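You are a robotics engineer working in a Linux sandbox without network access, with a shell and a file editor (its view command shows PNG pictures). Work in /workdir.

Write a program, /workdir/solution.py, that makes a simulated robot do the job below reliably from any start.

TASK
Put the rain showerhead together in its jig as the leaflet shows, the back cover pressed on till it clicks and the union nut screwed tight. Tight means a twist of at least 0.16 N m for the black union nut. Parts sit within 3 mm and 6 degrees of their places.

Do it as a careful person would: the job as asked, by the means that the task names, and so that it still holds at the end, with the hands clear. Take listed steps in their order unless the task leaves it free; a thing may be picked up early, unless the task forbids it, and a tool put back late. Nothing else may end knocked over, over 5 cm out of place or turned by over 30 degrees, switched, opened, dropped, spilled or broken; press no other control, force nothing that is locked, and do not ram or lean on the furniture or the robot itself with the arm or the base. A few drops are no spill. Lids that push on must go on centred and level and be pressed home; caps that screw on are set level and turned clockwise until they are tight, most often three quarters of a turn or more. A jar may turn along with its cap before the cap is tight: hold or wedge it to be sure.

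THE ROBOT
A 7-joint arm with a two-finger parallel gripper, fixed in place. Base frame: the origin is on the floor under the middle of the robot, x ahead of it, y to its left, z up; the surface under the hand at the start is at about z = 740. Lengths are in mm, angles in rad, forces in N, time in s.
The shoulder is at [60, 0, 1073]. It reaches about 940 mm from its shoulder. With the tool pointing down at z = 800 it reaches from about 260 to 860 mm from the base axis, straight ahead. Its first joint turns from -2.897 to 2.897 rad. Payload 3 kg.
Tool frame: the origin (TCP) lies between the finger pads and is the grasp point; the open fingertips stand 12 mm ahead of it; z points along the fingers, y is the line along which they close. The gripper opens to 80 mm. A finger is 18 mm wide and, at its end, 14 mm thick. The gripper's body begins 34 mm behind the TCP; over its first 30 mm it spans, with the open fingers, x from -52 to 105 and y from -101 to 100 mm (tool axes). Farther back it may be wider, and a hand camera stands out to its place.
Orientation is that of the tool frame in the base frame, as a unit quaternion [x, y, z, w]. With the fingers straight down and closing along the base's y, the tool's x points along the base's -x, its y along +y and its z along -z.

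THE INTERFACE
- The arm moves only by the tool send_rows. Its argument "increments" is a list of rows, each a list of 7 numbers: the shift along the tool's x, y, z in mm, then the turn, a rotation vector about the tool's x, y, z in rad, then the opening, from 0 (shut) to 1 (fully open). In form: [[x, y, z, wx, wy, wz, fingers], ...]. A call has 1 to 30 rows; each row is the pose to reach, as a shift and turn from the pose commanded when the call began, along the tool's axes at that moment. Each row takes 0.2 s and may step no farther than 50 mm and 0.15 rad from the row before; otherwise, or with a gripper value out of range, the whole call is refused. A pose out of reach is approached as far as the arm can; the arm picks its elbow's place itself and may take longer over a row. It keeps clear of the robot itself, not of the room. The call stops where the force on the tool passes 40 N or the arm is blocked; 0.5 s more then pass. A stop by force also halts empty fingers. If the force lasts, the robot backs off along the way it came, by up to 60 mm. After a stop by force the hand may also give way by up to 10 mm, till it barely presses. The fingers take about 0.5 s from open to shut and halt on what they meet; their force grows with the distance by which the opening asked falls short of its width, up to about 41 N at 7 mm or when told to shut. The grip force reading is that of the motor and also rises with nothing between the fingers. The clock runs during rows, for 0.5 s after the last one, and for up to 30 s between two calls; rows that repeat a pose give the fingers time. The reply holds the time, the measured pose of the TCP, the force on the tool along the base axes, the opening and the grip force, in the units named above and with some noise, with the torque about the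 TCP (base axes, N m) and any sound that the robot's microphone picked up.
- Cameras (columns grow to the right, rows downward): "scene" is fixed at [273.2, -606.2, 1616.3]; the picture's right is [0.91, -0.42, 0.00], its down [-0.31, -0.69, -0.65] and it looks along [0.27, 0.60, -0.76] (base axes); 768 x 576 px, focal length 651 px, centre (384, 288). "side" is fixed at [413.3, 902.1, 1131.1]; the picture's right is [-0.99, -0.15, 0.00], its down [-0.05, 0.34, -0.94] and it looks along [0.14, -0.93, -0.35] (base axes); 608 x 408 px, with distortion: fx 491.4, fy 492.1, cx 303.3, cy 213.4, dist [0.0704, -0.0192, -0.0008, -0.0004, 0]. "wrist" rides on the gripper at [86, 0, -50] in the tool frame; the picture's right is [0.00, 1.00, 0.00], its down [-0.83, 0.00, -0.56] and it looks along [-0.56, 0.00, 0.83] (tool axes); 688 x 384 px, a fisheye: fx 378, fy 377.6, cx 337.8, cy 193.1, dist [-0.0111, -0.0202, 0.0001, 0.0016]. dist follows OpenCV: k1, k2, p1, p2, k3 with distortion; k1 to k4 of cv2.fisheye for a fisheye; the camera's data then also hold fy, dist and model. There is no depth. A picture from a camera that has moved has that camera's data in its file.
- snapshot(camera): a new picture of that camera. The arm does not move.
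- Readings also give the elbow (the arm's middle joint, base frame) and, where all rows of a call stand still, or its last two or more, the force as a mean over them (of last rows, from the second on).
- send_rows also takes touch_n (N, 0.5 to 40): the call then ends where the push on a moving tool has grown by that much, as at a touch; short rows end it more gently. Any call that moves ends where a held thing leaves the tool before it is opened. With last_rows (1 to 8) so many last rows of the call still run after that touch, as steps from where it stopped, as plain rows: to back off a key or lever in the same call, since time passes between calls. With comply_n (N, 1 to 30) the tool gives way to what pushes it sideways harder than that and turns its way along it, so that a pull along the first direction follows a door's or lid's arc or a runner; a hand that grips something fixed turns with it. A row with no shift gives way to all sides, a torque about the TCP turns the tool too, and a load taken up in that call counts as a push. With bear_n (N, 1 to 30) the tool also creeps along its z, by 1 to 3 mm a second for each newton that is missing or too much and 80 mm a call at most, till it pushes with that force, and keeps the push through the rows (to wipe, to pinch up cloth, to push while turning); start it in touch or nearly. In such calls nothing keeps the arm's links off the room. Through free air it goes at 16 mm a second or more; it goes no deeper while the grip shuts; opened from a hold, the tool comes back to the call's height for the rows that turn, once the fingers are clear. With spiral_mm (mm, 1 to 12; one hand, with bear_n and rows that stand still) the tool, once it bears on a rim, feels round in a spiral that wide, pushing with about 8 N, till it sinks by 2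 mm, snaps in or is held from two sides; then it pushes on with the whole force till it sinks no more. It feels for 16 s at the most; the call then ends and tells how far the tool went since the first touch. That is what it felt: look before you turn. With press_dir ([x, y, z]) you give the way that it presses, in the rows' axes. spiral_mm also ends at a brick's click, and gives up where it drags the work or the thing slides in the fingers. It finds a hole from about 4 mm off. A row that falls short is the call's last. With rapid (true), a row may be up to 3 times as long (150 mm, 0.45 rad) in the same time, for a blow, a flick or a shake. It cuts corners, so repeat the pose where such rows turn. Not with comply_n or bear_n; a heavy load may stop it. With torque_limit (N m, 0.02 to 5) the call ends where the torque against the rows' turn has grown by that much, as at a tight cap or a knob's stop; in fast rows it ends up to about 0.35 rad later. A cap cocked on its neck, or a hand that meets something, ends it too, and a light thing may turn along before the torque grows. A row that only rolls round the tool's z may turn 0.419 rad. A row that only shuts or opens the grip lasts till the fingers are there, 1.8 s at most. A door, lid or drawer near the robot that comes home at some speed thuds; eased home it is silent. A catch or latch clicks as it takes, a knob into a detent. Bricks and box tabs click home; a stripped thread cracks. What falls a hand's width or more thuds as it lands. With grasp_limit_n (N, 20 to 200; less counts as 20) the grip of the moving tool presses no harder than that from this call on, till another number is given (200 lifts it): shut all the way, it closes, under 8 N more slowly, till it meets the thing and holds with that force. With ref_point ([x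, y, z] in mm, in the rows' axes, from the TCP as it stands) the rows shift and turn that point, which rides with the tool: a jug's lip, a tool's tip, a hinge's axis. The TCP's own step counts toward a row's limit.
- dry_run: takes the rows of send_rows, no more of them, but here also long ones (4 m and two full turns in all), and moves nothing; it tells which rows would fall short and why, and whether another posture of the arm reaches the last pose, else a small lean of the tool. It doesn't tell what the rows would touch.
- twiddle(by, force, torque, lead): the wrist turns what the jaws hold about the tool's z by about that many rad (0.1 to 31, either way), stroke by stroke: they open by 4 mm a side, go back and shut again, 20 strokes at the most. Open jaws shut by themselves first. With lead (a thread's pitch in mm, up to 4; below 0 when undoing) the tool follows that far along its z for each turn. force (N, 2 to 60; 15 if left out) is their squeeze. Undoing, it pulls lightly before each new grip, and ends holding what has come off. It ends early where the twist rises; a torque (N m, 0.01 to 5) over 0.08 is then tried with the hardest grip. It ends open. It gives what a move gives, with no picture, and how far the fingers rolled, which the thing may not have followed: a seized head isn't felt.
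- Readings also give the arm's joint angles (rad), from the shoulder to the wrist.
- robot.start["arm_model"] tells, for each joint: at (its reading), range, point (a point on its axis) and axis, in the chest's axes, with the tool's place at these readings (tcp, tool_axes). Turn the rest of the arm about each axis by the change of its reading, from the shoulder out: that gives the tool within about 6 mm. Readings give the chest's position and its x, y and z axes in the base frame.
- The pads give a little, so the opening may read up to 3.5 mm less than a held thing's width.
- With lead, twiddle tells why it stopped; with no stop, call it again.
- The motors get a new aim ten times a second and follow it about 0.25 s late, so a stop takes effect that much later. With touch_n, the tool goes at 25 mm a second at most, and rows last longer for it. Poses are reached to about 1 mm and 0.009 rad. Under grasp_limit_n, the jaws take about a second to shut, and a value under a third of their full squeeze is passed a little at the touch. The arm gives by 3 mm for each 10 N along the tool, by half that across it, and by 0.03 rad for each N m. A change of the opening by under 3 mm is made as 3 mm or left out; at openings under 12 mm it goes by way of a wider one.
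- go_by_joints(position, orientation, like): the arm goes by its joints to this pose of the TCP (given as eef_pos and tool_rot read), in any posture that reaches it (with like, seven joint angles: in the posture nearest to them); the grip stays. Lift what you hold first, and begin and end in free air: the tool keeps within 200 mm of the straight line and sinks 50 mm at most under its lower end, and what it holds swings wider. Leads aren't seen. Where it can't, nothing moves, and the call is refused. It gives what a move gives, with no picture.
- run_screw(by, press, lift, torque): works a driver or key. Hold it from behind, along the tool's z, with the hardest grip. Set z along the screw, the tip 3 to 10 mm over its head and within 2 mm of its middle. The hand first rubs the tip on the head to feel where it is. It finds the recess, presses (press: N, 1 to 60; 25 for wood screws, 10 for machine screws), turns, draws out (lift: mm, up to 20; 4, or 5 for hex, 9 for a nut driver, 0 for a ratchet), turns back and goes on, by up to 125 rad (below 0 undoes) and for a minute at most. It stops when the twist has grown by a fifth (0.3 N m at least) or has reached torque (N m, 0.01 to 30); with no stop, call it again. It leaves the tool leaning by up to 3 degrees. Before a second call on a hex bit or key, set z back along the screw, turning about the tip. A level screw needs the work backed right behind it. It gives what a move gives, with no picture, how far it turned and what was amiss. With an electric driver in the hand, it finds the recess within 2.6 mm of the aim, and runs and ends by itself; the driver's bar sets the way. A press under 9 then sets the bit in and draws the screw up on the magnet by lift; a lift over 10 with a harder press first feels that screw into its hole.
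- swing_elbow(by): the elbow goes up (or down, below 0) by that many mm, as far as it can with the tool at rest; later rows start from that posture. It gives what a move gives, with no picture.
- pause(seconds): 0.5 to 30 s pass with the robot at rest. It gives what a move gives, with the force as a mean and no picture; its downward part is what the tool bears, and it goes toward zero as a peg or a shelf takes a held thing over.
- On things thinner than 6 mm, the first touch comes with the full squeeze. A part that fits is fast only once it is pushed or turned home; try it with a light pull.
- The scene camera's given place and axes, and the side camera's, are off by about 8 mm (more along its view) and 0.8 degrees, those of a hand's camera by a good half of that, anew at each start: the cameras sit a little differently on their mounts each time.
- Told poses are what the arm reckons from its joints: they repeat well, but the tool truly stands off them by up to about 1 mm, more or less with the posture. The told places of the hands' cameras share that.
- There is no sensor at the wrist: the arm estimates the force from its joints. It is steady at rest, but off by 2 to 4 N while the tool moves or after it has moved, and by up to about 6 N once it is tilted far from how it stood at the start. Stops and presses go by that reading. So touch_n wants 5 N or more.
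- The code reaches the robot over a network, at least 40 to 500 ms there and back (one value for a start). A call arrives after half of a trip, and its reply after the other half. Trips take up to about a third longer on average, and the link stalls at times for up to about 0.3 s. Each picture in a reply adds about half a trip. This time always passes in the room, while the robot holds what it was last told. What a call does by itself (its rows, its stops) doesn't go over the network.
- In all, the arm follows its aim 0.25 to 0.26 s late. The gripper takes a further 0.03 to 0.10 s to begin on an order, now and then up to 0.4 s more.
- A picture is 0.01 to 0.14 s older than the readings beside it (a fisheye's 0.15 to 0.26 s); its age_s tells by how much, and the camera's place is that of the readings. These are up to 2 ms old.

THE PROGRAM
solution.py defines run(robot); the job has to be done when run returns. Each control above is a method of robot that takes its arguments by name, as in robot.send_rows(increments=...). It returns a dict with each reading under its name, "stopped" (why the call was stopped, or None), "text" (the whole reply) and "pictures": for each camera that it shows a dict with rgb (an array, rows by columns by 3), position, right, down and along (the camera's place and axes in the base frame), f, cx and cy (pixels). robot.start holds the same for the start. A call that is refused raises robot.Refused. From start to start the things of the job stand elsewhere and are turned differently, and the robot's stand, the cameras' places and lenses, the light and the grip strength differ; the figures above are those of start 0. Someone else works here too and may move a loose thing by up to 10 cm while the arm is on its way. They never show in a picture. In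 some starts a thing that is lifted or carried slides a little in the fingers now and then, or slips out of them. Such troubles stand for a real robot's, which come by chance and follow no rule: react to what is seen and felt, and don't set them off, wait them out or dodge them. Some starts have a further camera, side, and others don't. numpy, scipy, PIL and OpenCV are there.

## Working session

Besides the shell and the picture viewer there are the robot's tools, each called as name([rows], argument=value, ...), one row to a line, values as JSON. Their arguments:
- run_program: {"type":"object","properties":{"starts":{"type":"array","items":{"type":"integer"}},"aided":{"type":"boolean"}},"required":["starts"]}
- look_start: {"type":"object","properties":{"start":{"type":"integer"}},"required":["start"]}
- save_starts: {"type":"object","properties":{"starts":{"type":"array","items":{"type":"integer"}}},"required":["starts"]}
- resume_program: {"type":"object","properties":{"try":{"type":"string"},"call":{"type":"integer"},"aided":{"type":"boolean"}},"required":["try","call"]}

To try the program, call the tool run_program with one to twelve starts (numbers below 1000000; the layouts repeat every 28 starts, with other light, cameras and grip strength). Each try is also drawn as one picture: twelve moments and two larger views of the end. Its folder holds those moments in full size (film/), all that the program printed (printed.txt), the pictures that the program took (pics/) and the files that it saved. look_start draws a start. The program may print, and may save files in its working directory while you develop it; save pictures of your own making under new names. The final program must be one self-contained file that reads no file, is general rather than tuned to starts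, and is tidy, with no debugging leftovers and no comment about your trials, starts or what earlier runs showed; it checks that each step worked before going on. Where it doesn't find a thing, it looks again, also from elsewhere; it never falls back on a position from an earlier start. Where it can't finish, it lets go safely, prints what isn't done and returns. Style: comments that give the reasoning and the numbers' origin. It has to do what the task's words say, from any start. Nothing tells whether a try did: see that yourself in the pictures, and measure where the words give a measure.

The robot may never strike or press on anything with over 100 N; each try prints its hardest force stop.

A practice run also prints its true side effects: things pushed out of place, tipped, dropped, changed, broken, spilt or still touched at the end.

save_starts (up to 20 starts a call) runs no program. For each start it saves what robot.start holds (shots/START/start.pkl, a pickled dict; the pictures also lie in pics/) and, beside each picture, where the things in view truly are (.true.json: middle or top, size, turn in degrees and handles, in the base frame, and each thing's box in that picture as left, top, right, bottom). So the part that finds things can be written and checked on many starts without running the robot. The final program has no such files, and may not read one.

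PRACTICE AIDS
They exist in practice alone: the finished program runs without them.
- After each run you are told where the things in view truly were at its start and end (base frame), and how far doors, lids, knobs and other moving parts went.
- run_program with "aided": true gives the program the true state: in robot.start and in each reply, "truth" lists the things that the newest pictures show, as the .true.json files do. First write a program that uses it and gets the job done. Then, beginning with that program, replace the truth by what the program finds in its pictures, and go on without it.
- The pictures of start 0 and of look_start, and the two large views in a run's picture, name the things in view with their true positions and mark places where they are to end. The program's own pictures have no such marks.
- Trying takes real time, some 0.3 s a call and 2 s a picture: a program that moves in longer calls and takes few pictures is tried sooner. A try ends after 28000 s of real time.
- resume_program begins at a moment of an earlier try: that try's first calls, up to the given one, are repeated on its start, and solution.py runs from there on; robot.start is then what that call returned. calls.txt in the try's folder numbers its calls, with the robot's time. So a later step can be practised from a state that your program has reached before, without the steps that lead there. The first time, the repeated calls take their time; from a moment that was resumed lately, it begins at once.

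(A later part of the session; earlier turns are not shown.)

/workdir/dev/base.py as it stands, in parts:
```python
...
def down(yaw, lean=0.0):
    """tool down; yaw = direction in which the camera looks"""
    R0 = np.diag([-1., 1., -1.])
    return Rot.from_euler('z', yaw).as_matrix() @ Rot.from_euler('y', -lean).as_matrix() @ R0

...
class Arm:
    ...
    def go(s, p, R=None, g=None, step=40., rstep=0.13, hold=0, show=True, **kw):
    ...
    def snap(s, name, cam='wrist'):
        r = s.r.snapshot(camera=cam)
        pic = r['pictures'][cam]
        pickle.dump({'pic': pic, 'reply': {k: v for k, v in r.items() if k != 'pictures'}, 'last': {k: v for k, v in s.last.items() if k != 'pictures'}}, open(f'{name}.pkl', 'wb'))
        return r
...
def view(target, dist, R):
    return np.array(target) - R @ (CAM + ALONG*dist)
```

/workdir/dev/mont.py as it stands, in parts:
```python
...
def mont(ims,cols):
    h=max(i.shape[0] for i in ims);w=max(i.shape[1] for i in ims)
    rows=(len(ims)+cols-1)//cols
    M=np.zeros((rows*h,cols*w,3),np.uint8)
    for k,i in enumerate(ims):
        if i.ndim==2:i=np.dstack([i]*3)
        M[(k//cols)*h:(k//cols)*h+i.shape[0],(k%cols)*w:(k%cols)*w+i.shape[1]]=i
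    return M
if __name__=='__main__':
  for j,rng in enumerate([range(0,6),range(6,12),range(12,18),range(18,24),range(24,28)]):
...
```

View /workdir/dev/b.png

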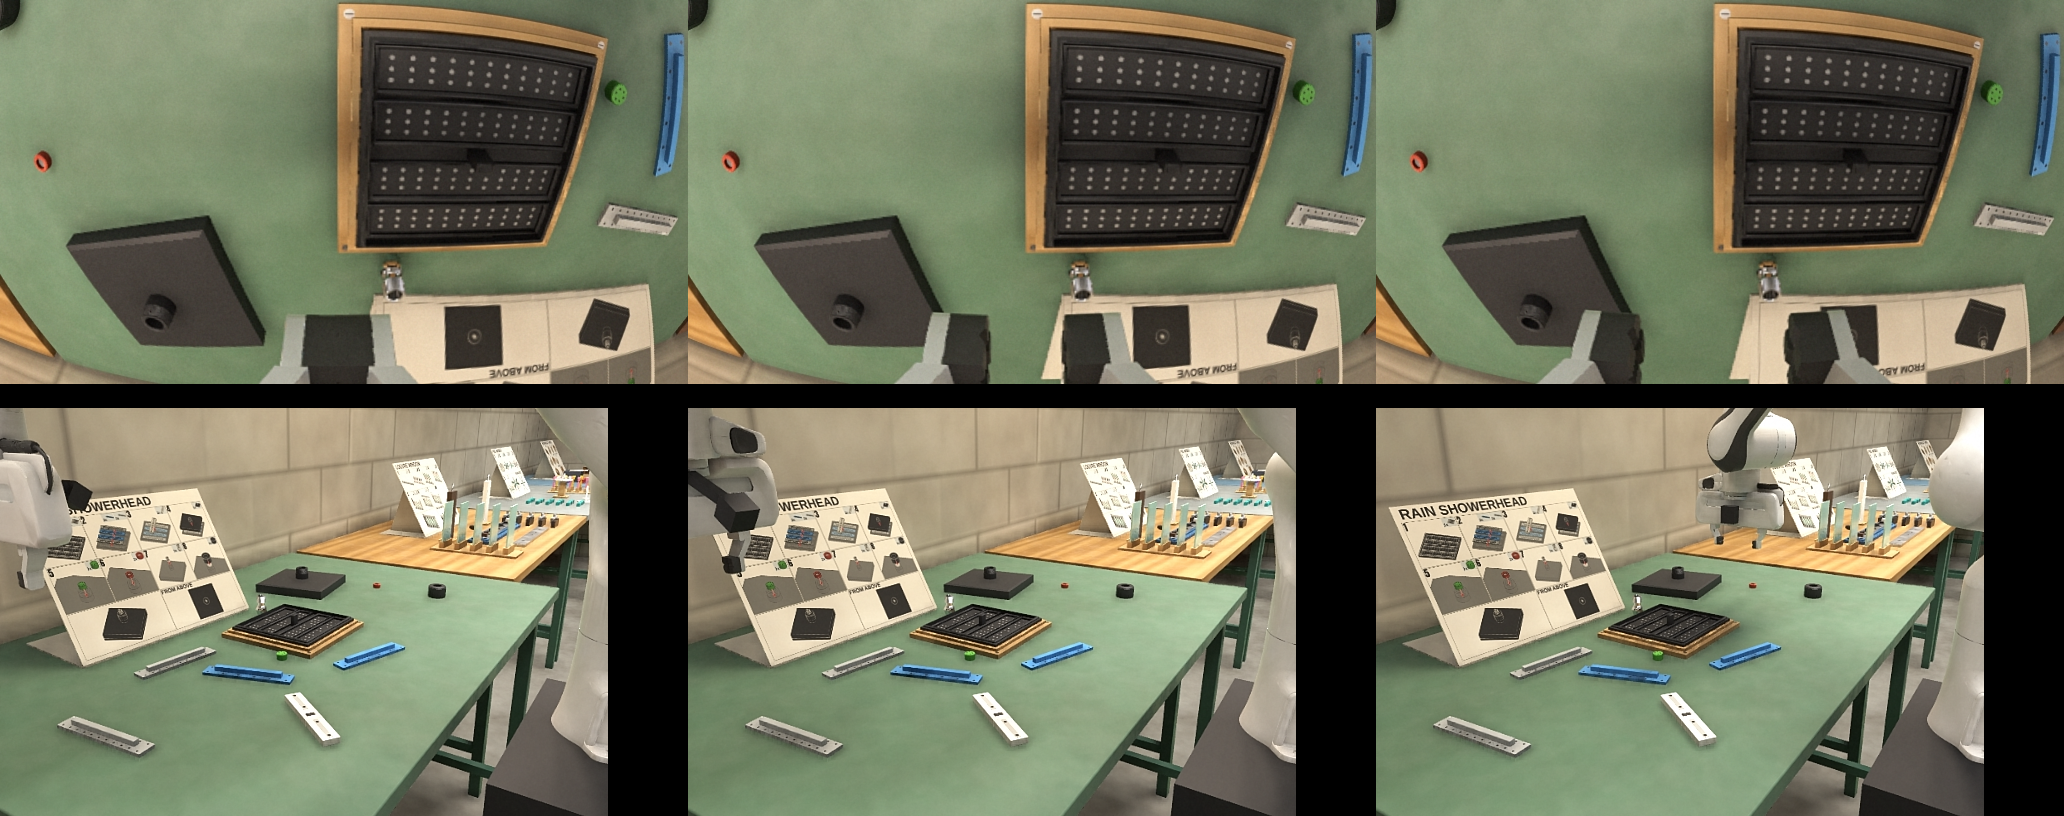

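```bash
cd /workdir; cat > dev/cam.py <<'E'
import numpy as np, cv2, pickle
from scipy.spatial.transform import Rotation as Rot
class Cam:
    def __init__(s, pic, mount=None):
        s.pic = pic; s.rgb = pic['rgb']
        R = np.c_[pic['right'], pic['down'], pic['along']]
        u, _, vt = np.linalg.svd(R); R = u @ vt
        s.p = np.array(pic['position'], float); s.R = R
        if mount is not None:
            s.p = s.p + R @ mount[:3]; s.R = R @ Rot.from_rotvec(mount[3:]).as_matrix()
        s.f = np.array([pic['f'], pic.get('fy', pic['f'])]); s.c = np.array([pic['cx'], pic['cy']])
        s.k = pic.get('dist'); s.model = pic.get('model')
    def proj(s, P):
        q = (np.asarray(P, float) - s.p) @ s.R
        if s.model == 'fisheye':
            r = np.hypot(q[..., 0], q[..., 1]) + 1e-12; t = np.arctan2(r, q[..., 2]); t2 = t*t; k = s.k
            d = t*(1 + t2*(k[0] + t2*(k[1] + t2*(k[2] + t2*k[3]))))
            return q[..., :2]*(d/r)[..., None]*s.f + s.c
        return q[..., :2]/q[..., 2:]*s.f + s.c
    def ray(s, uv):
        m = (np.asarray(uv, float) - s.c)/s.f
        if s.model == 'fisheye':
            d = np.linalg.norm(m, axis=-1) + 1e-12; t = d.copy(); k = s.k
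            for _ in range(10):
                t2 = t*t; t = d/(1 + t2*(k[0] + t2*(k[1] + t2*(k[2] + t2*k[3]))))
            q = np.concatenate([m*(np.sin(t)/d)[..., None], np.cos(t)[..., None]], -1)
        else: q = np.concatenate([m, np.ones(m.shape[:-1] + (1,))], -1)
        return q @ s.R.T
    def hit(s, uv, z):
        r = s.ray(uv); return s.p + r*((z - s.p[2])/r[..., 2])[..., None]
    def ortho(s, c, yaw, z, half, res):
        hx, hy = half
        X, Y = np.meshgrid(np.arange(-hx, hx+1e-6, res), np.arange(-hy, hy+1e-6, res))
        co, si = np.cos(yaw), np.sin(yaw)
        P = np.stack([c[0]+co*X-si*Y, c[1]+si*X+co*Y, 0*X+z], -1)
        uv = s.proj(P).astype(np.float32)
        return cv2.remap(s.rgb, uv[..., 0], uv[..., 1], cv2.INTER_CUBIC)
def load(run, n): return pickle.load(open(f'/workdir/runs/{run}/{n}.pkl', 'rb'))
E
cat > dev/cal1.py <<'E'
import sys; sys.path.insert(0,'dev')
from cam import *; from mont import mont
from scipy.optimize import least_squares
run='004_start24'
pics=[load(run,f'cal_{k:02d}')['pic'] for k in range(15)]
def dots(pic):
    g=cv2.cvtColor(pic['rgb'],cv2.COLOR_RGB2GRAY).astype(np.float32)
    bg=cv2.morphologyEx(cv2.GaussianBlur(g,(0,0),.8),cv2.MORPH_OPEN,np.ones((15,15)))
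    t=g-bg
    m=((t>30)&(bg<90)).astype(np.uint8)
    n,lab,st,ce=cv2.connectedComponentsWithStats(m)
    out=[]
    for i in range(1,n):
        x,y,w,h,a=st[i]
        if a<5 or max(w,h)>16 or a<.5*w*h or x<3 or y<3 or x+w>685 or y+h>381: continue
        T=t[y-2:y+h+2,x-2:x+w+2]; W=np.clip(T-.3*T.max(),0,None)
        Y,X=np.mgrid[y-2:y+h+2,x-2:x+w+2]
        out.append([(W*X).sum()/W.sum(),(W*Y).sum()/W.sum()])
    return np.array(out)
D=[dots(p) for p in pics]
print([len(d) for d in D])
P=Cam(pics[1]).hit(D[1],754)[:,:2]-[643,-94]
P=P[(abs(P)<85).all(1)]
for ax in (0,1):
    v=np.sort(P[:,ax]); gs=np.split(v,np.where(np.diff(v)>3)[0]+1); print([(round(g.mean(),1),len(g)) for g in gs])
pickle.dump(D,open('dev/D.pkl','wb'))
E
python3 dev/cal1.py | sed 's/np.float64//g'
```

```text
[155, 129, 142, 138, 98, 124, 167, 145, 159, 125, 145, 137, 155, 155, 152]
[((-79.7), 3), ((-70.4), 4), ((-62.4), 4), ((-54.5), 5), ((-46.6), 2), ((-40.2), 5), ((-31.3), 6), ((-23.3), 6), ((-15.3), 6), ((-4.4), 1), ((16.8), 11), ((25.2), 12), ((33.2), 12), ((42.9), 1), ((56.2), 12), ((64.3), 11), ((72.4), 11)]
[((-83.4), 5), ((-71.6), 6), ((-57.6), 5), ((-43.5), 6), ((-29.4), 6), ((-23.1), 1), ((-15.3), 6), ((-1.0), 10), ((12.8), 10), ((26.7), 14), ((30.8), 1), ((35.1), 2), ((41.4), 14), ((54.9), 13), ((69.0), 12), ((77.6), 1)]
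```

```bash
cd /workdir; cat > dev/cal2.py <<'E'
import sys; sys.path.insert(0,'dev')
from cam import *; from mont import mont
from scipy.optimize import least_squares
from scipy.spatial import cKDTree
np.set_printoptions(precision=3,suppress=True,linewidth=150)
run='004_start24'
pics=[load(run,f'cal_{k:02d}')['pic'] for k in range(15)]
D=pickle.load(open('dev/D.pkl','rb'))
def grid(g):
    a,b,r,p=g
    return np.array([[c+j*r,i*p,0] for c in(-b,-a,a,b) for j in(-1,0,1) for i in range(-5,6)])
def world(x): return grid(x[10:14])@Rot.from_euler('z',x[9]).as_matrix().T+x[6:9]
x=np.r_[np.zeros(6),643,-94,754,0,24,63.5,8,14]
for tol in (7,5,3,2,2):
    M=[]
    for p,d in zip(pics,D):
        uv=Cam(p,x[:6]).proj(world(x)); 
        if tol==7:
            best=max(((np.exp(-cKDTree(d).query(uv+[i,j])[0]**2/4).sum(),i,j) for i in range(-10,11) for j in range(-10,11))); uv=uv+best[1:]; t=3
        else: t=tol
        ds,ix=cKDTree(d).query(uv); ok=ds<t; M.append((np.where(ok)[0],d[ix[ok]]))
    f=lambda x:np.concatenate([(Cam(p,x[:6]).proj(world(x)[i])-d).ravel() for p,(i,d) in zip(pics,M)])
    r=least_squares(f,x,loss='soft_l1',f_scale=.3,x_scale='jac'); x=r.x
    print(tol,len(r.fun)//2,r.fun.std(),x[:3],np.degrees(x[3:6]),x[6:9],np.degrees(x[9]),x[10:])
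W=world(x)
for p,(i,d) in zip(pics,M):
    e=Cam(p,x[:6]).proj(W[i])-d
    g=lambda y:(Cam(p,x[:6]).proj((W[i]-x[6:9])@Rot.from_rotvec(y[3:]).as_matrix().T+x[6:9]+y[:3])-d).ravel()
    r=least_squares(g,np.zeros(6),loss='soft_l1',f_scale=.3)
    print(len(i),e.mean(0),e.std(0),'free:',r.x[:3],np.degrees(r.x[3:]),round(r.fun.std(),3))
np.save('dev/x24.npy',x)
c=Cam(pics[1],x[:6]); 
im=c.ortho(x[6:8],x[9],x[8],(110,110),.2); im=(255*(im/255.)**.6).astype('uint8')
cv2.imwrite('dev/a.png',im[:,:,::-1])
E
python3 dev/cal2.py
```

```text
7 1736 0.239891996357179 [-0.621  0.235  1.743] [ 0.278  0.236 -0.078] [642.837 -94.493 753.944] 0.2985226507261586 [23.935 62.814  7.948 13.955]
5 1736 0.2398918664547738 [-0.621  0.235  1.743] [ 0.278  0.236 -0.078] [642.837 -94.493 753.944] 0.29852869495084333 [23.935 62.814  7.948 13.955]
3 1736 0.2398918913019122 [-0.621  0.235  1.743] [ 0.278  0.236 -0.078] [642.837 -94.493 753.944] 0.2985269699321838 [23.935 62.814  7.948 13.955]
2 1736 0.23989189112342343 [-0.621  0.235  1.743] [ 0.278  0.236 -0.078] [642.837 -94.493 753.944] 0.29852677368600916 [23.935 62.814  7.948 13.955]
2 1736 0.23989190405795213 [-0.621  0.235  1.743] [ 0.278  0.236 -0.078] [642.837 -94.493 753.944] 0.29852657024105483 [23.935 62.814  7.948 13.955]
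131 [ 0.263 -0.186] [0.112 0.184] free: [ 0.079 -0.152  0.112] [-0.039  0.178  0.019] 0.098
96 [ 0.516 -0.134] [0.13  0.115] free: [ 0.064 -0.398  0.311] [ 0.102  0.019 -0.011] 0.093
125 [-0.287 -0.062] [0.105 0.214] free: [ 0.071  0.182 -0.026] [-0.082  0.128  0.013] 0.111
116 [0.058 0.059] [0.16  0.168] free: [-0.084  0.045  0.111] [-0.001  0.094  0.021] 0.154
64 [-0.332  0.051] [0.171 0.155] free: [0.193 0.134 0.309] [-0.018  0.072  0.037] 0.114
105 [ 0.098 -0.088] [0.131 0.101] free: [-0.045 -0.064  0.121] [ 0.002 -0.075 -0.035] 0.101
131 [0.032 0.367] [0.092 0.157] free: [-0.115 -0.013 -0.112] [-0.004  0.109  0.011] 0.117
131 [-0.1   -0.299] [0.098 0.188] free: [ 0.124  0.202 -0.015] [-0.051  0.114  0.002] 0.099
131 [-0.007  0.079] [0.105 0.108] free: [-0.004  0.015 -0.109] [-0.046  0.011 -0.016] 0.096
93 [0.022 0.199] [0.129 0.121] free: [ 0.041 -0.19   0.185] [0.072 0.22  0.011] 0.095
119 [0.165 0.03 ] [0.112 0.121] free: [0.108 0.044 0.034] [-0.034  0.003  0.01 ] 0.113
106 [-0.32  -0.181] [0.142 0.126] free: [ 0.087 -0.236  0.364] [-0.01 -0.    0.01] 0.111
126 [ 0.097 -0.207] [0.101 0.125] free: [0.069 0.141 0.023] [-0.057  0.064  0.036] 0.09
131 [-0.018  0.272] [0.118 0.106] free: [-0.297  0.016  0.072] [-0.048  0.152 -0.014] 0.104
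131 [-0.209  0.094] [0.121 0.119] free: [-0.118  0.127  0.105] [-0.017  0.148  0.024] 0.098
```

```bash
cd /workdir; cat > dev/sect.py <<'E'
import sys; sys.path.insert(0,'dev')
from cam import *; from mont import mont
run='004_start24'; x=np.load('dev/x24.npy')
def C(n): return Cam(load(run,n)['pic'],x[:6])
def section(cams,c,yaw,xr,zr,ys,res=.05):
    X,Z=np.meshgrid(np.arange(*xr,res),np.arange(zr[1],zr[0],-res))
    co,si=np.cos(yaw),np.sin(yaw); out=[]
    for cam in cams:
        g=np.log(cam.rgb.astype(np.float32).mean(2)+8); acc=0
        for y in ys:
            uv=cam.proj(np.stack([c[0]+co*X-si*y,c[1]+si*X+co*y,Z],-1)).astype(np.float32)
            acc=acc+cv2.remap(g,uv[...,0],uv[...,1],cv2.INTER_CUBIC)
        acc=cv2.GaussianBlur(acc/len(ys),(0,0),1.5)
        m=np.hypot(cv2.Sobel(acc,-1,1,0),cv2.Sobel(acc,-1,0,1)); out.append(np.clip(m/np.percentile(m,97),0,1)**1.3)
    im=(np.dstack([np.max(out[i::3],0) for i in range(3)])*255).astype(np.uint8)
    for v in range(int(xr[0]),int(xr[1])+1):
        if v%5==0: cv2.line(im,(int((v-xr[0])/res),0),(int((v-xr[0])/res),10000),(110,110,110),1); cv2.putText(im,str(v),(int((v-xr[0])/res)+2,12),0,.5,(255,255,255),1)
    for v in range(int(zr[0]),int(zr[1])+1):
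        if v%5==0: cv2.line(im,(0,int((zr[1]-v)/res)),(10000,int((zr[1]-v)/res)),(110,110,110),1); cv2.putText(im,str(v),(2,int((zr[1]-v)/res)-2),0,.5,(255,255,255),1)
    return im
def gridim(im,half,res,step=5):
    im=np.ascontiguousarray(im[:,:,::-1]); 
    for v in range(-200,201,step):
        u=int(round((v+half[0])/res)); cv2.line(im,(u,0),(u,8),(0,0,255),1); w=int(round((v+half[1])/res)); cv2.line(im,(0,w),(8,w),(0,0,255),1)
        if v%10==0: cv2.putText(im,str(v),(u-8,20),0,.4,(0,0,255),1); cv2.putText(im,str(v),(10,w+4),0,.4,(0,0,255),1)
    return im
if __name__=='__main__':
    a=section([C(f'cal_{k:02d}') for k in (6,1,11)],x[6:8],x[9],(-110,-5),(738,770),[-63,-49,-35,-21,21,35,49,63])
    b=section([C(f'cal_{k:02d}') for k in (4,9,8)],x[6:8],x[9]+np.pi/2,(-110,-5),(738,770),[-67,-59,-28,-20,20,28,59,67])
    cv2.imwrite('dev/a.png',np.vstack([a,b]))
E
python3 dev/sect.py; python3 - <<'E'
import sys; sys.path.insert(0,'/workdir/dev')
import os; os.chdir('/workdir')
from sect import *
def G(im,g=.7): return (255*(im/255.)**g).astype('uint8')
ims=[gridim(G(C('blue1').ortho([586,131],np.radians(17),745,(85,22),.1)),(85,22),.1),
gridim(G(C('grey1').ortho([727,156],np.radians(81),745,(85,22),.1)),(85,22),.1),
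gridim(C('white2').ortho([417,200],np.radians(-35),750,(85,22),.1),(85,22),.1)]
cv2.imwrite('dev/b.png',np.vstack(ims))
E
```

```text
(no output)
```

View /workdir/dev/a.png

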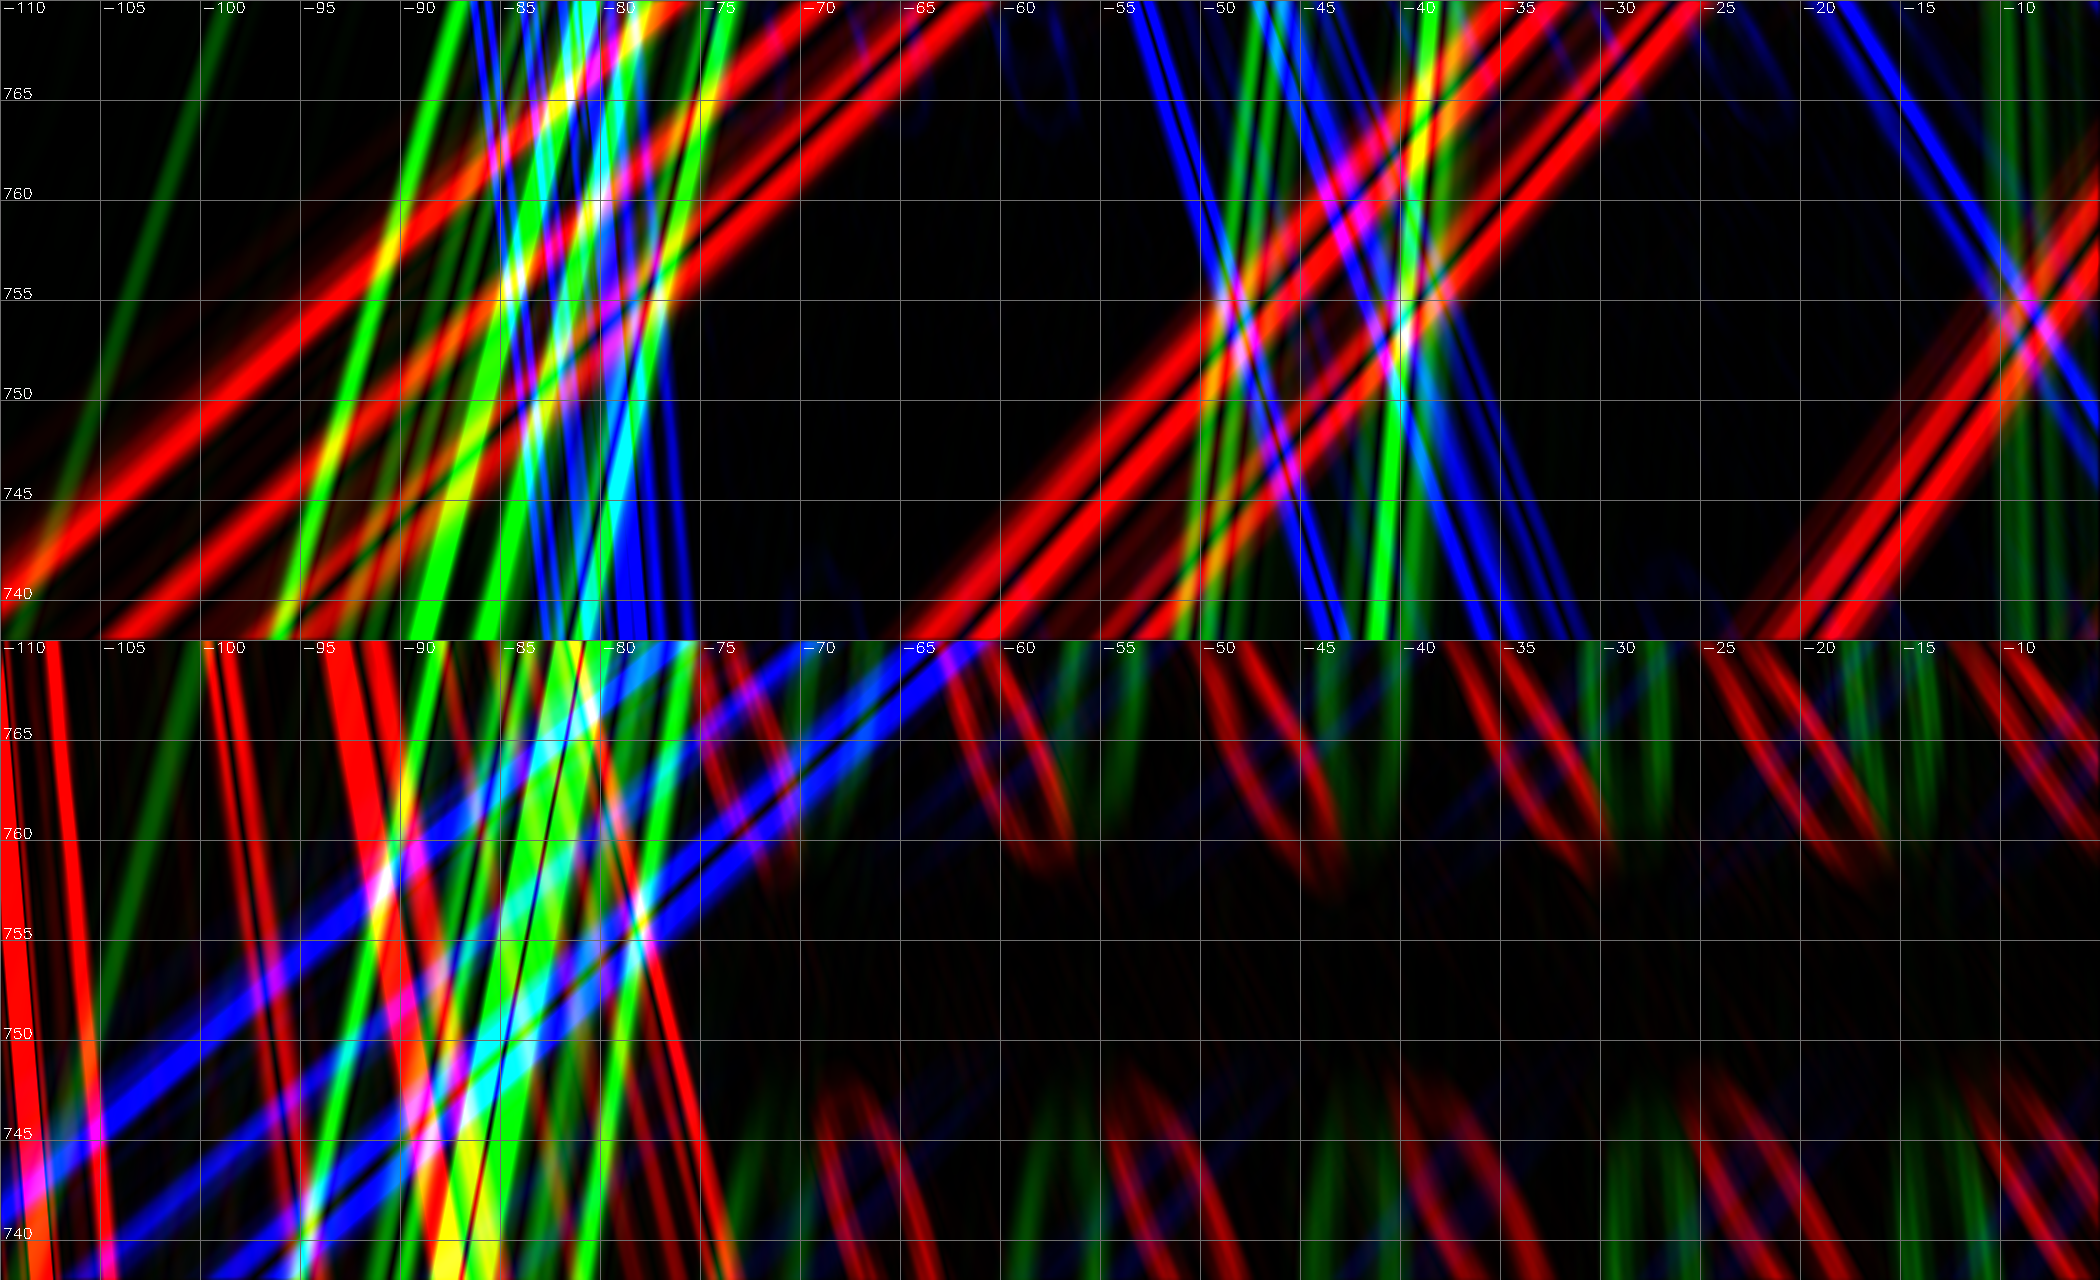

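View /workdir/dev/b.png

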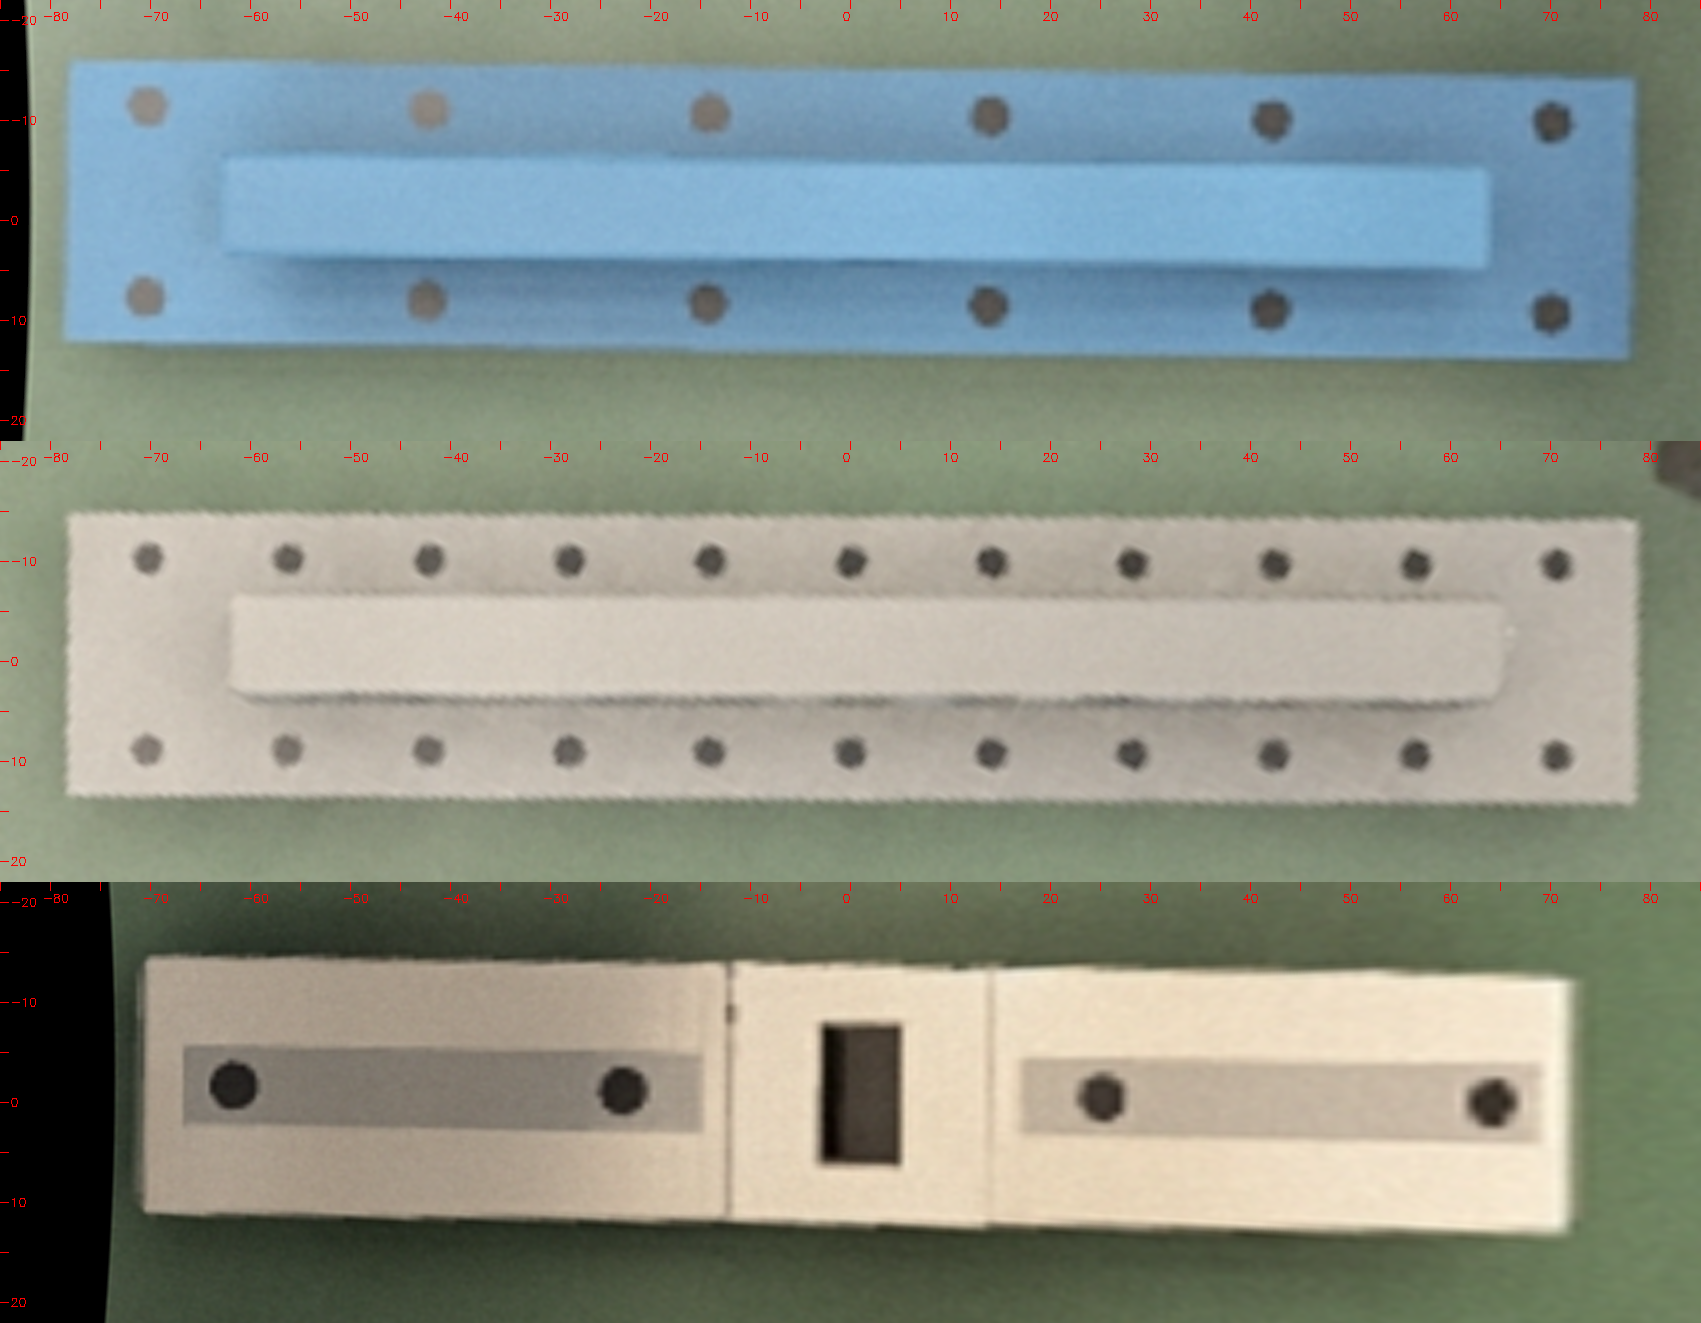

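```bash
cd /workdir; python3 - <<'E'
import sys; sys.path.insert(0,'/workdir/dev')
from sect import *
def G(im,g=.7): return (255*(im/255.)**g).astype('uint8')
def side(cam,c,half=(30,36),res=.12,zc=770):
    # picture on the plane through c square to the line of sight
    c=np.array([c[0],c[1],zc]); d=c-cam.p; d/=np.linalg.norm(d); r=np.cross(d,[0,0,1]); r/=np.linalg.norm(r); dn=np.cross(d,r)
    X,Y=np.meshgrid(np.arange(-half[0],half[0],res),np.arange(-half[1],half[1],res))
    uv=cam.proj(c+X[...,None]*r+Y[...,None]*dn).astype(np.float32)
    im=cv2.remap(cam.rgb,uv[...,0],uv[...,1],cv2.INTER_CUBIC)
    im=gridim(G(im,.55),half,res); cv2.putText(im,'%.0f deg %.0f'%(np.degrees(np.arccos(-d[2])),np.linalg.norm(c-cam.p)),(200,50),0,.7,(0,255,255),2); return im
ims=[side(C('cover1'),[818,-389],zc=780),side(C('cover2'),[818,-389],zc=780),side(C('nut1'),[487,-494],zc=754),side(C('nut2'),[487,-494],zc=754),
side(C('ball0'),[770,-150],zc=762),side(C('ball2'),[770,-150],zc=762),side(C('green0'),[582,37],zc=746),side(C('red0'),[648,-490],zc=745)]
cv2.imwrite('dev/b.png',mont(ims,4))
E
```

```text
(no output)
```

View /workdir/dev/b.png

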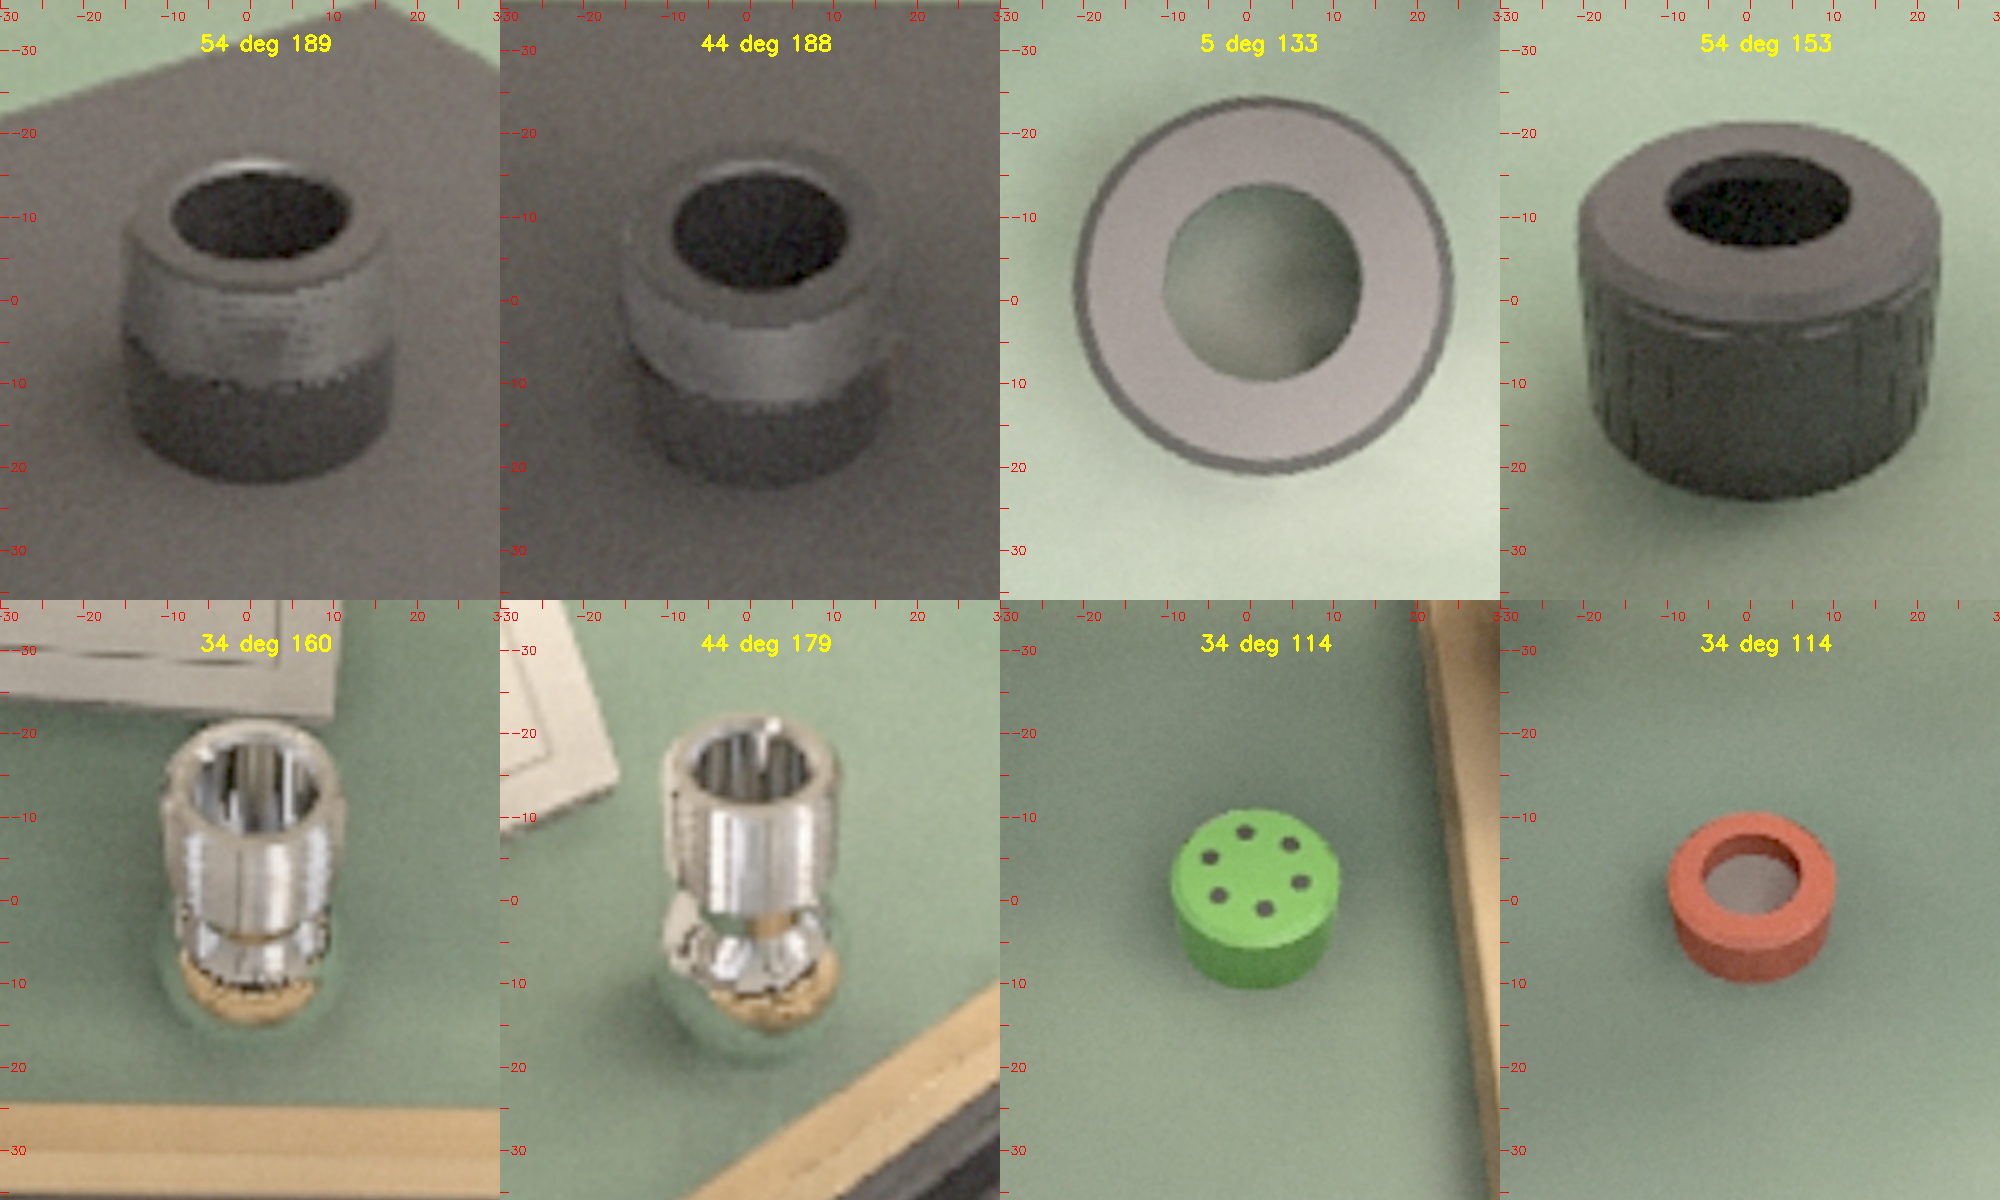

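```bash
cd /workdir; cat >> dev/base.py <<'E'
D = np.radians
def wrap(a, per=2*np.pi): return (a + per/2) % per - per/2
def tr(r, name): return [t for t in r.get('truth', []) if name in t['name']]
def show(r, name):
    for t in tr(r, name): print('   TRUTH', t['name'], t['centre'], t['yaw'], t['tilt'], t['foot_top_z'])
E
cat dev/base.py > solution.py; cat >> solution.py <<'E'
def run(robot):
    a = Arm(robot); S = robot.start
    J = np.array(tr(S, 'face')[0]['centre'][:2])
    k = 0
    for yaw, lean, dist in [(0,0,220),(0,-30,260),(-90,0,220),(90,0,220),(170,0,240)]:
        R = down(D(yaw), D(lean))
        a.go(view([*J,755], dist, R), R, hold=2); a.snap(f'cal_{k:02d}'); k += 1
    def pick(t, yaw, z, op, name):
        c = t['centre']; R = down(yaw)
        a.go([*a.p[:2], max(a.p[2], 860)]); a.go([*c[:2], 860], R, g=op/80)
        a.go([*c[:2], z+60], hold=2); a.snap(name+'_over')
        a.go([*c[:2], z+8]); a.go([*c[:2], z], step=4, touch_n=8)
        a.go(a.p, g=0, hold=2); a.snap(name+'_grip')
        a.go([*c[:2], 860], hold=1); show(a.snap(name+'_up'), t['name'])
    def place(xy, yaw, z, op, name, tn):
        a.go([*xy, 860], down(yaw)); a.go([*xy, z+16], hold=2); show(a.snap(name+'_hover'), tn)
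        a.go([*xy, z-3], step=2, touch_n=7); a.go(a.p, hold=2); show(a.snap(name+'_in'), tn)
        a.go(a.p, g=op/80, hold=1); a.go([*xy, 860], hold=1); show(a.snap(name+'_done'), tn)
    g, b = tr(S, 'grey'), tr(S, 'blue')
    for i, (t, off) in enumerate([(g[0], 63), (b[0], 24), (b[1], -24), (g[1], -63)]):
        yaw = wrap(D(t['yaw']) - D(40), np.pi) + D(40)
        pick(t, yaw, 758, 28, f'strip{i}')
        place(J + [off, 0], D(90), 772, 20, f'strip{i}', 'strip')
    t = tr(S, 'white')[0]
    pick(t, wrap(D(t['yaw'] + 90), np.pi), 754.5, 50, 'white')
    place(J, 0, 783.5, 36, 'white', 'white')
    t = tr(S, 'back cover')[0]
    pick(t, wrap(D(t['yaw']), np.pi/2), 782, 60, 'cover')
    a.go([*J, 860], down(0)); a.go([*J, 825], hold=2); show(a.snap('cover_hover'), 'cover')
    a.go([*J, 795], step=2, touch_n=7); a.go(a.p, hold=2); show(a.snap('cover_in'), 'cover')
    for i in range(3):
        a.go(a.p - [0, 0, 3], step=1, hold=2); show(a.snap(f'cover_p{i}'), 'cover')
        if a.last['ft_force'][2] > 30: break
    a.go(a.p + [0, 0, 4], hold=1)
    a.go(a.p, g=.7, hold=1); a.go([*J, 900], hold=1); show(a.snap('cover_done'), 'cover')
E
```

```text
(no output)
```

run_program(starts=[8], aided=true)

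```text
start 8: the program ran to its end; ended at 147 s after 131 calls; force stops 2, the hardest at 40 N; side effects: none; picture: runs/005_start8/film.png
truly, at the start (base frame, mm): grey nozzle strip middle [449.0, 217.0, 747.0], turned -151.0 degrees; blue nozzle strip middle [443.0, -77.0, 747.0], turned 118.0 degrees; blue nozzle strip middle [602.0, 135.0, 747.0], turned -85.0 degrees; grey nozzle strip middle [711.0, 163.0, 747.0], turned 140.0 degrees; white water spreader middle [652.0, 317.0, 745.0], turned 116.0 degrees; green flow limiter middle [527.0, 61.0, 746.0], turned 75.0 degrees; red strainer washer middle [484.0, -204.0, 745.0], turned -58.0 degrees; chrome ball joint middle [689.0, -220.0, 762.0], turned -83.0 degrees; shower back cover middle [648.0, -420.0, 766.0], turned 130.0 degrees; black union nut middle [369.0, -273.0, 754.0], turned -176.0 degrees; shower face plate middle [643.0, -94.0, 764.0], turned -90.0 degrees
truly, at the end (base frame, mm): grey nozzle strip middle [382.0, 288.0, 747.0], turned -152.0 degrees; blue nozzle strip middle [662.0, -94.0, 764.0], turned 90.0 degrees; blue nozzle strip middle [615.0, -94.0, 765.0], turned -90.0 degrees; grey nozzle strip middle [575.0, -93.0, 767.0], turned -90.0 degrees; white water spreader middle [639.0, -94.0, 777.0], turned 89.0 degrees; green flow limiter middle [527.0, 61.0, 746.0], turned 75.0 degrees; red strainer washer middle [484.0, -204.0, 745.0], turned -58.0 degrees; chrome ball joint middle [689.0, -220.0, 762.0], turned -83.0 degrees; shower back cover middle [644.0, -94.0, 792.0], turned 90.0 degrees; black union nut middle [369.0, -273.0, 754.0], turned -176.0 degrees; shower face plate middle [639.0, -94.0, 768.0], turned -90.0 degrees; showerhead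 leaflet middle [945.0, -32.0, 873.0], turned -91.0 degrees
was asked; the commanded pose now lies on the row's line, as far along as the tool got time=136.2 eef_pos=[642.8, -94.2, 806.4] tool_rot=[0.0, 1.0, 0.002, 0.0] ft_force=[-2.0, -0.7, 0.3] moment=[0.02, -0.47, 0.31] grip_width=33.7 grip_force=37.5 stops so far=2, the hardest at 40 N stopped in row 13=the force on the tool changed by as much as was asked; the commanded pose now lies on the row's line, as far along as the tool got
GO [642.8 -94.2 806.4] -> time=137.3 eef_pos=[642.9, -94.2, 806.4] tool_rot=[0.0, 1.0, 0.002, -0.001] ft_force=[-2.0, -0.2, 1.1] mean force=[-1.53, -0.39, 0.51] moment=[-0.42, -0.3, 0.17] grip_width=33.7 grip_force=36.9 stops so far=2, the hardest at 40 N
   TRUTH shower back cover [644.0, -94.0, 792.0] 90.0 3 [761.0, 824.0]
GO [642.8 -94.2 803.4] -> time=139.2 eef_pos=[642.6, -94.4, 806.4] tool_rot=[0.0, 1.0, 0.002, 0.0] ft_force=[-1.0, 0.7, 6.7] mean force=[-1.06, 0.87, 6.3] moment=[-0.2, 0.01, 0.13] grip_width=33.7 grip_force=36.5 stops so far=2, the hardest at 40 N
   TRUTH shower back cover [644.0, -94.0, 792.0] 90.0 3 [761.0, 824.0]
GO [642.8 -94.2 800.4] -> time=141.0 eef_pos=[643.0, -94.5, 806.3] tool_rot=[0.0, 1.0, 0.002, 0.001] ft_force=[-0.5, 1.3, 9.8] mean force=[-0.35, 1.26, 9.85] moment=[-0.32, -0.04, 0.23] grip_width=33.7 grip_force=37.1 stops so far=2, the hardest at 40 N
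   TRUTH shower back cover [644.0, -94.0, 792.0] 90.0 3 [761.0, 824.0]
GO [642.8 -94.2 797.4] -> time=142.9 eef_pos=[643.1, -94.5, 806.3] tool_rot=[0.0, 1.0, 0.002, 0.001] ft_force=[-2.5, -0.1, 16.0] mean force=[-2.6, -0.17, 15.94] moment=[-0.2, -0.02, 0.14] grip_width=33.7 grip_force=36.9 stops so far=2, the hardest at 40 N
   TRUTH shower back cover [644.0, -94.0, 792.0] 90.0 3 [761.0, 824.0]
GO [642.8 -94.2 801.4] -> time=143.9 eef_pos=[643.2, -94.5, 806.3] tool_rot=[0.0, 1.0, 0.002, 0.002] ft_force=[-0.1, 1.3, 9.2] moment=[-0.51, -0.11, 0.03] grip_width=33.7 grip_force=36.8 stops so far=2, the hardest at 40 N
GO [642.8 -94.2 801.4] -> time=145.5 eef_pos=[643.0, -94.6, 806.3] tool_rot=[0.001, 1.0, 0.002, 0.001] ft_force=[0.3, -0.4, -0.6] mean force=[0.21, -0.43, -0.5] moment=[-0.18, -0.17, 0.14] grip_width=55.7 grip_force=0.0 stops so far=2, the hardest at 40 N
GO [643. -94. 900.] -> time=146.9 eef_pos=[642.1, -93.4, 899.9] tool_rot=[0.001, 1.0, 0.001, 0.002] ft_force=[-2.4, 0.6, 0.6] moment=[-0.14, -0.4, 0.11] grip_width=55.7 grip_force=0.1 stops so far=2, the hardest at 40 N
   TRUTH shower back cover [644.0, -94.0, 792.0] 90.0 3 [761.0, 824.0]
```

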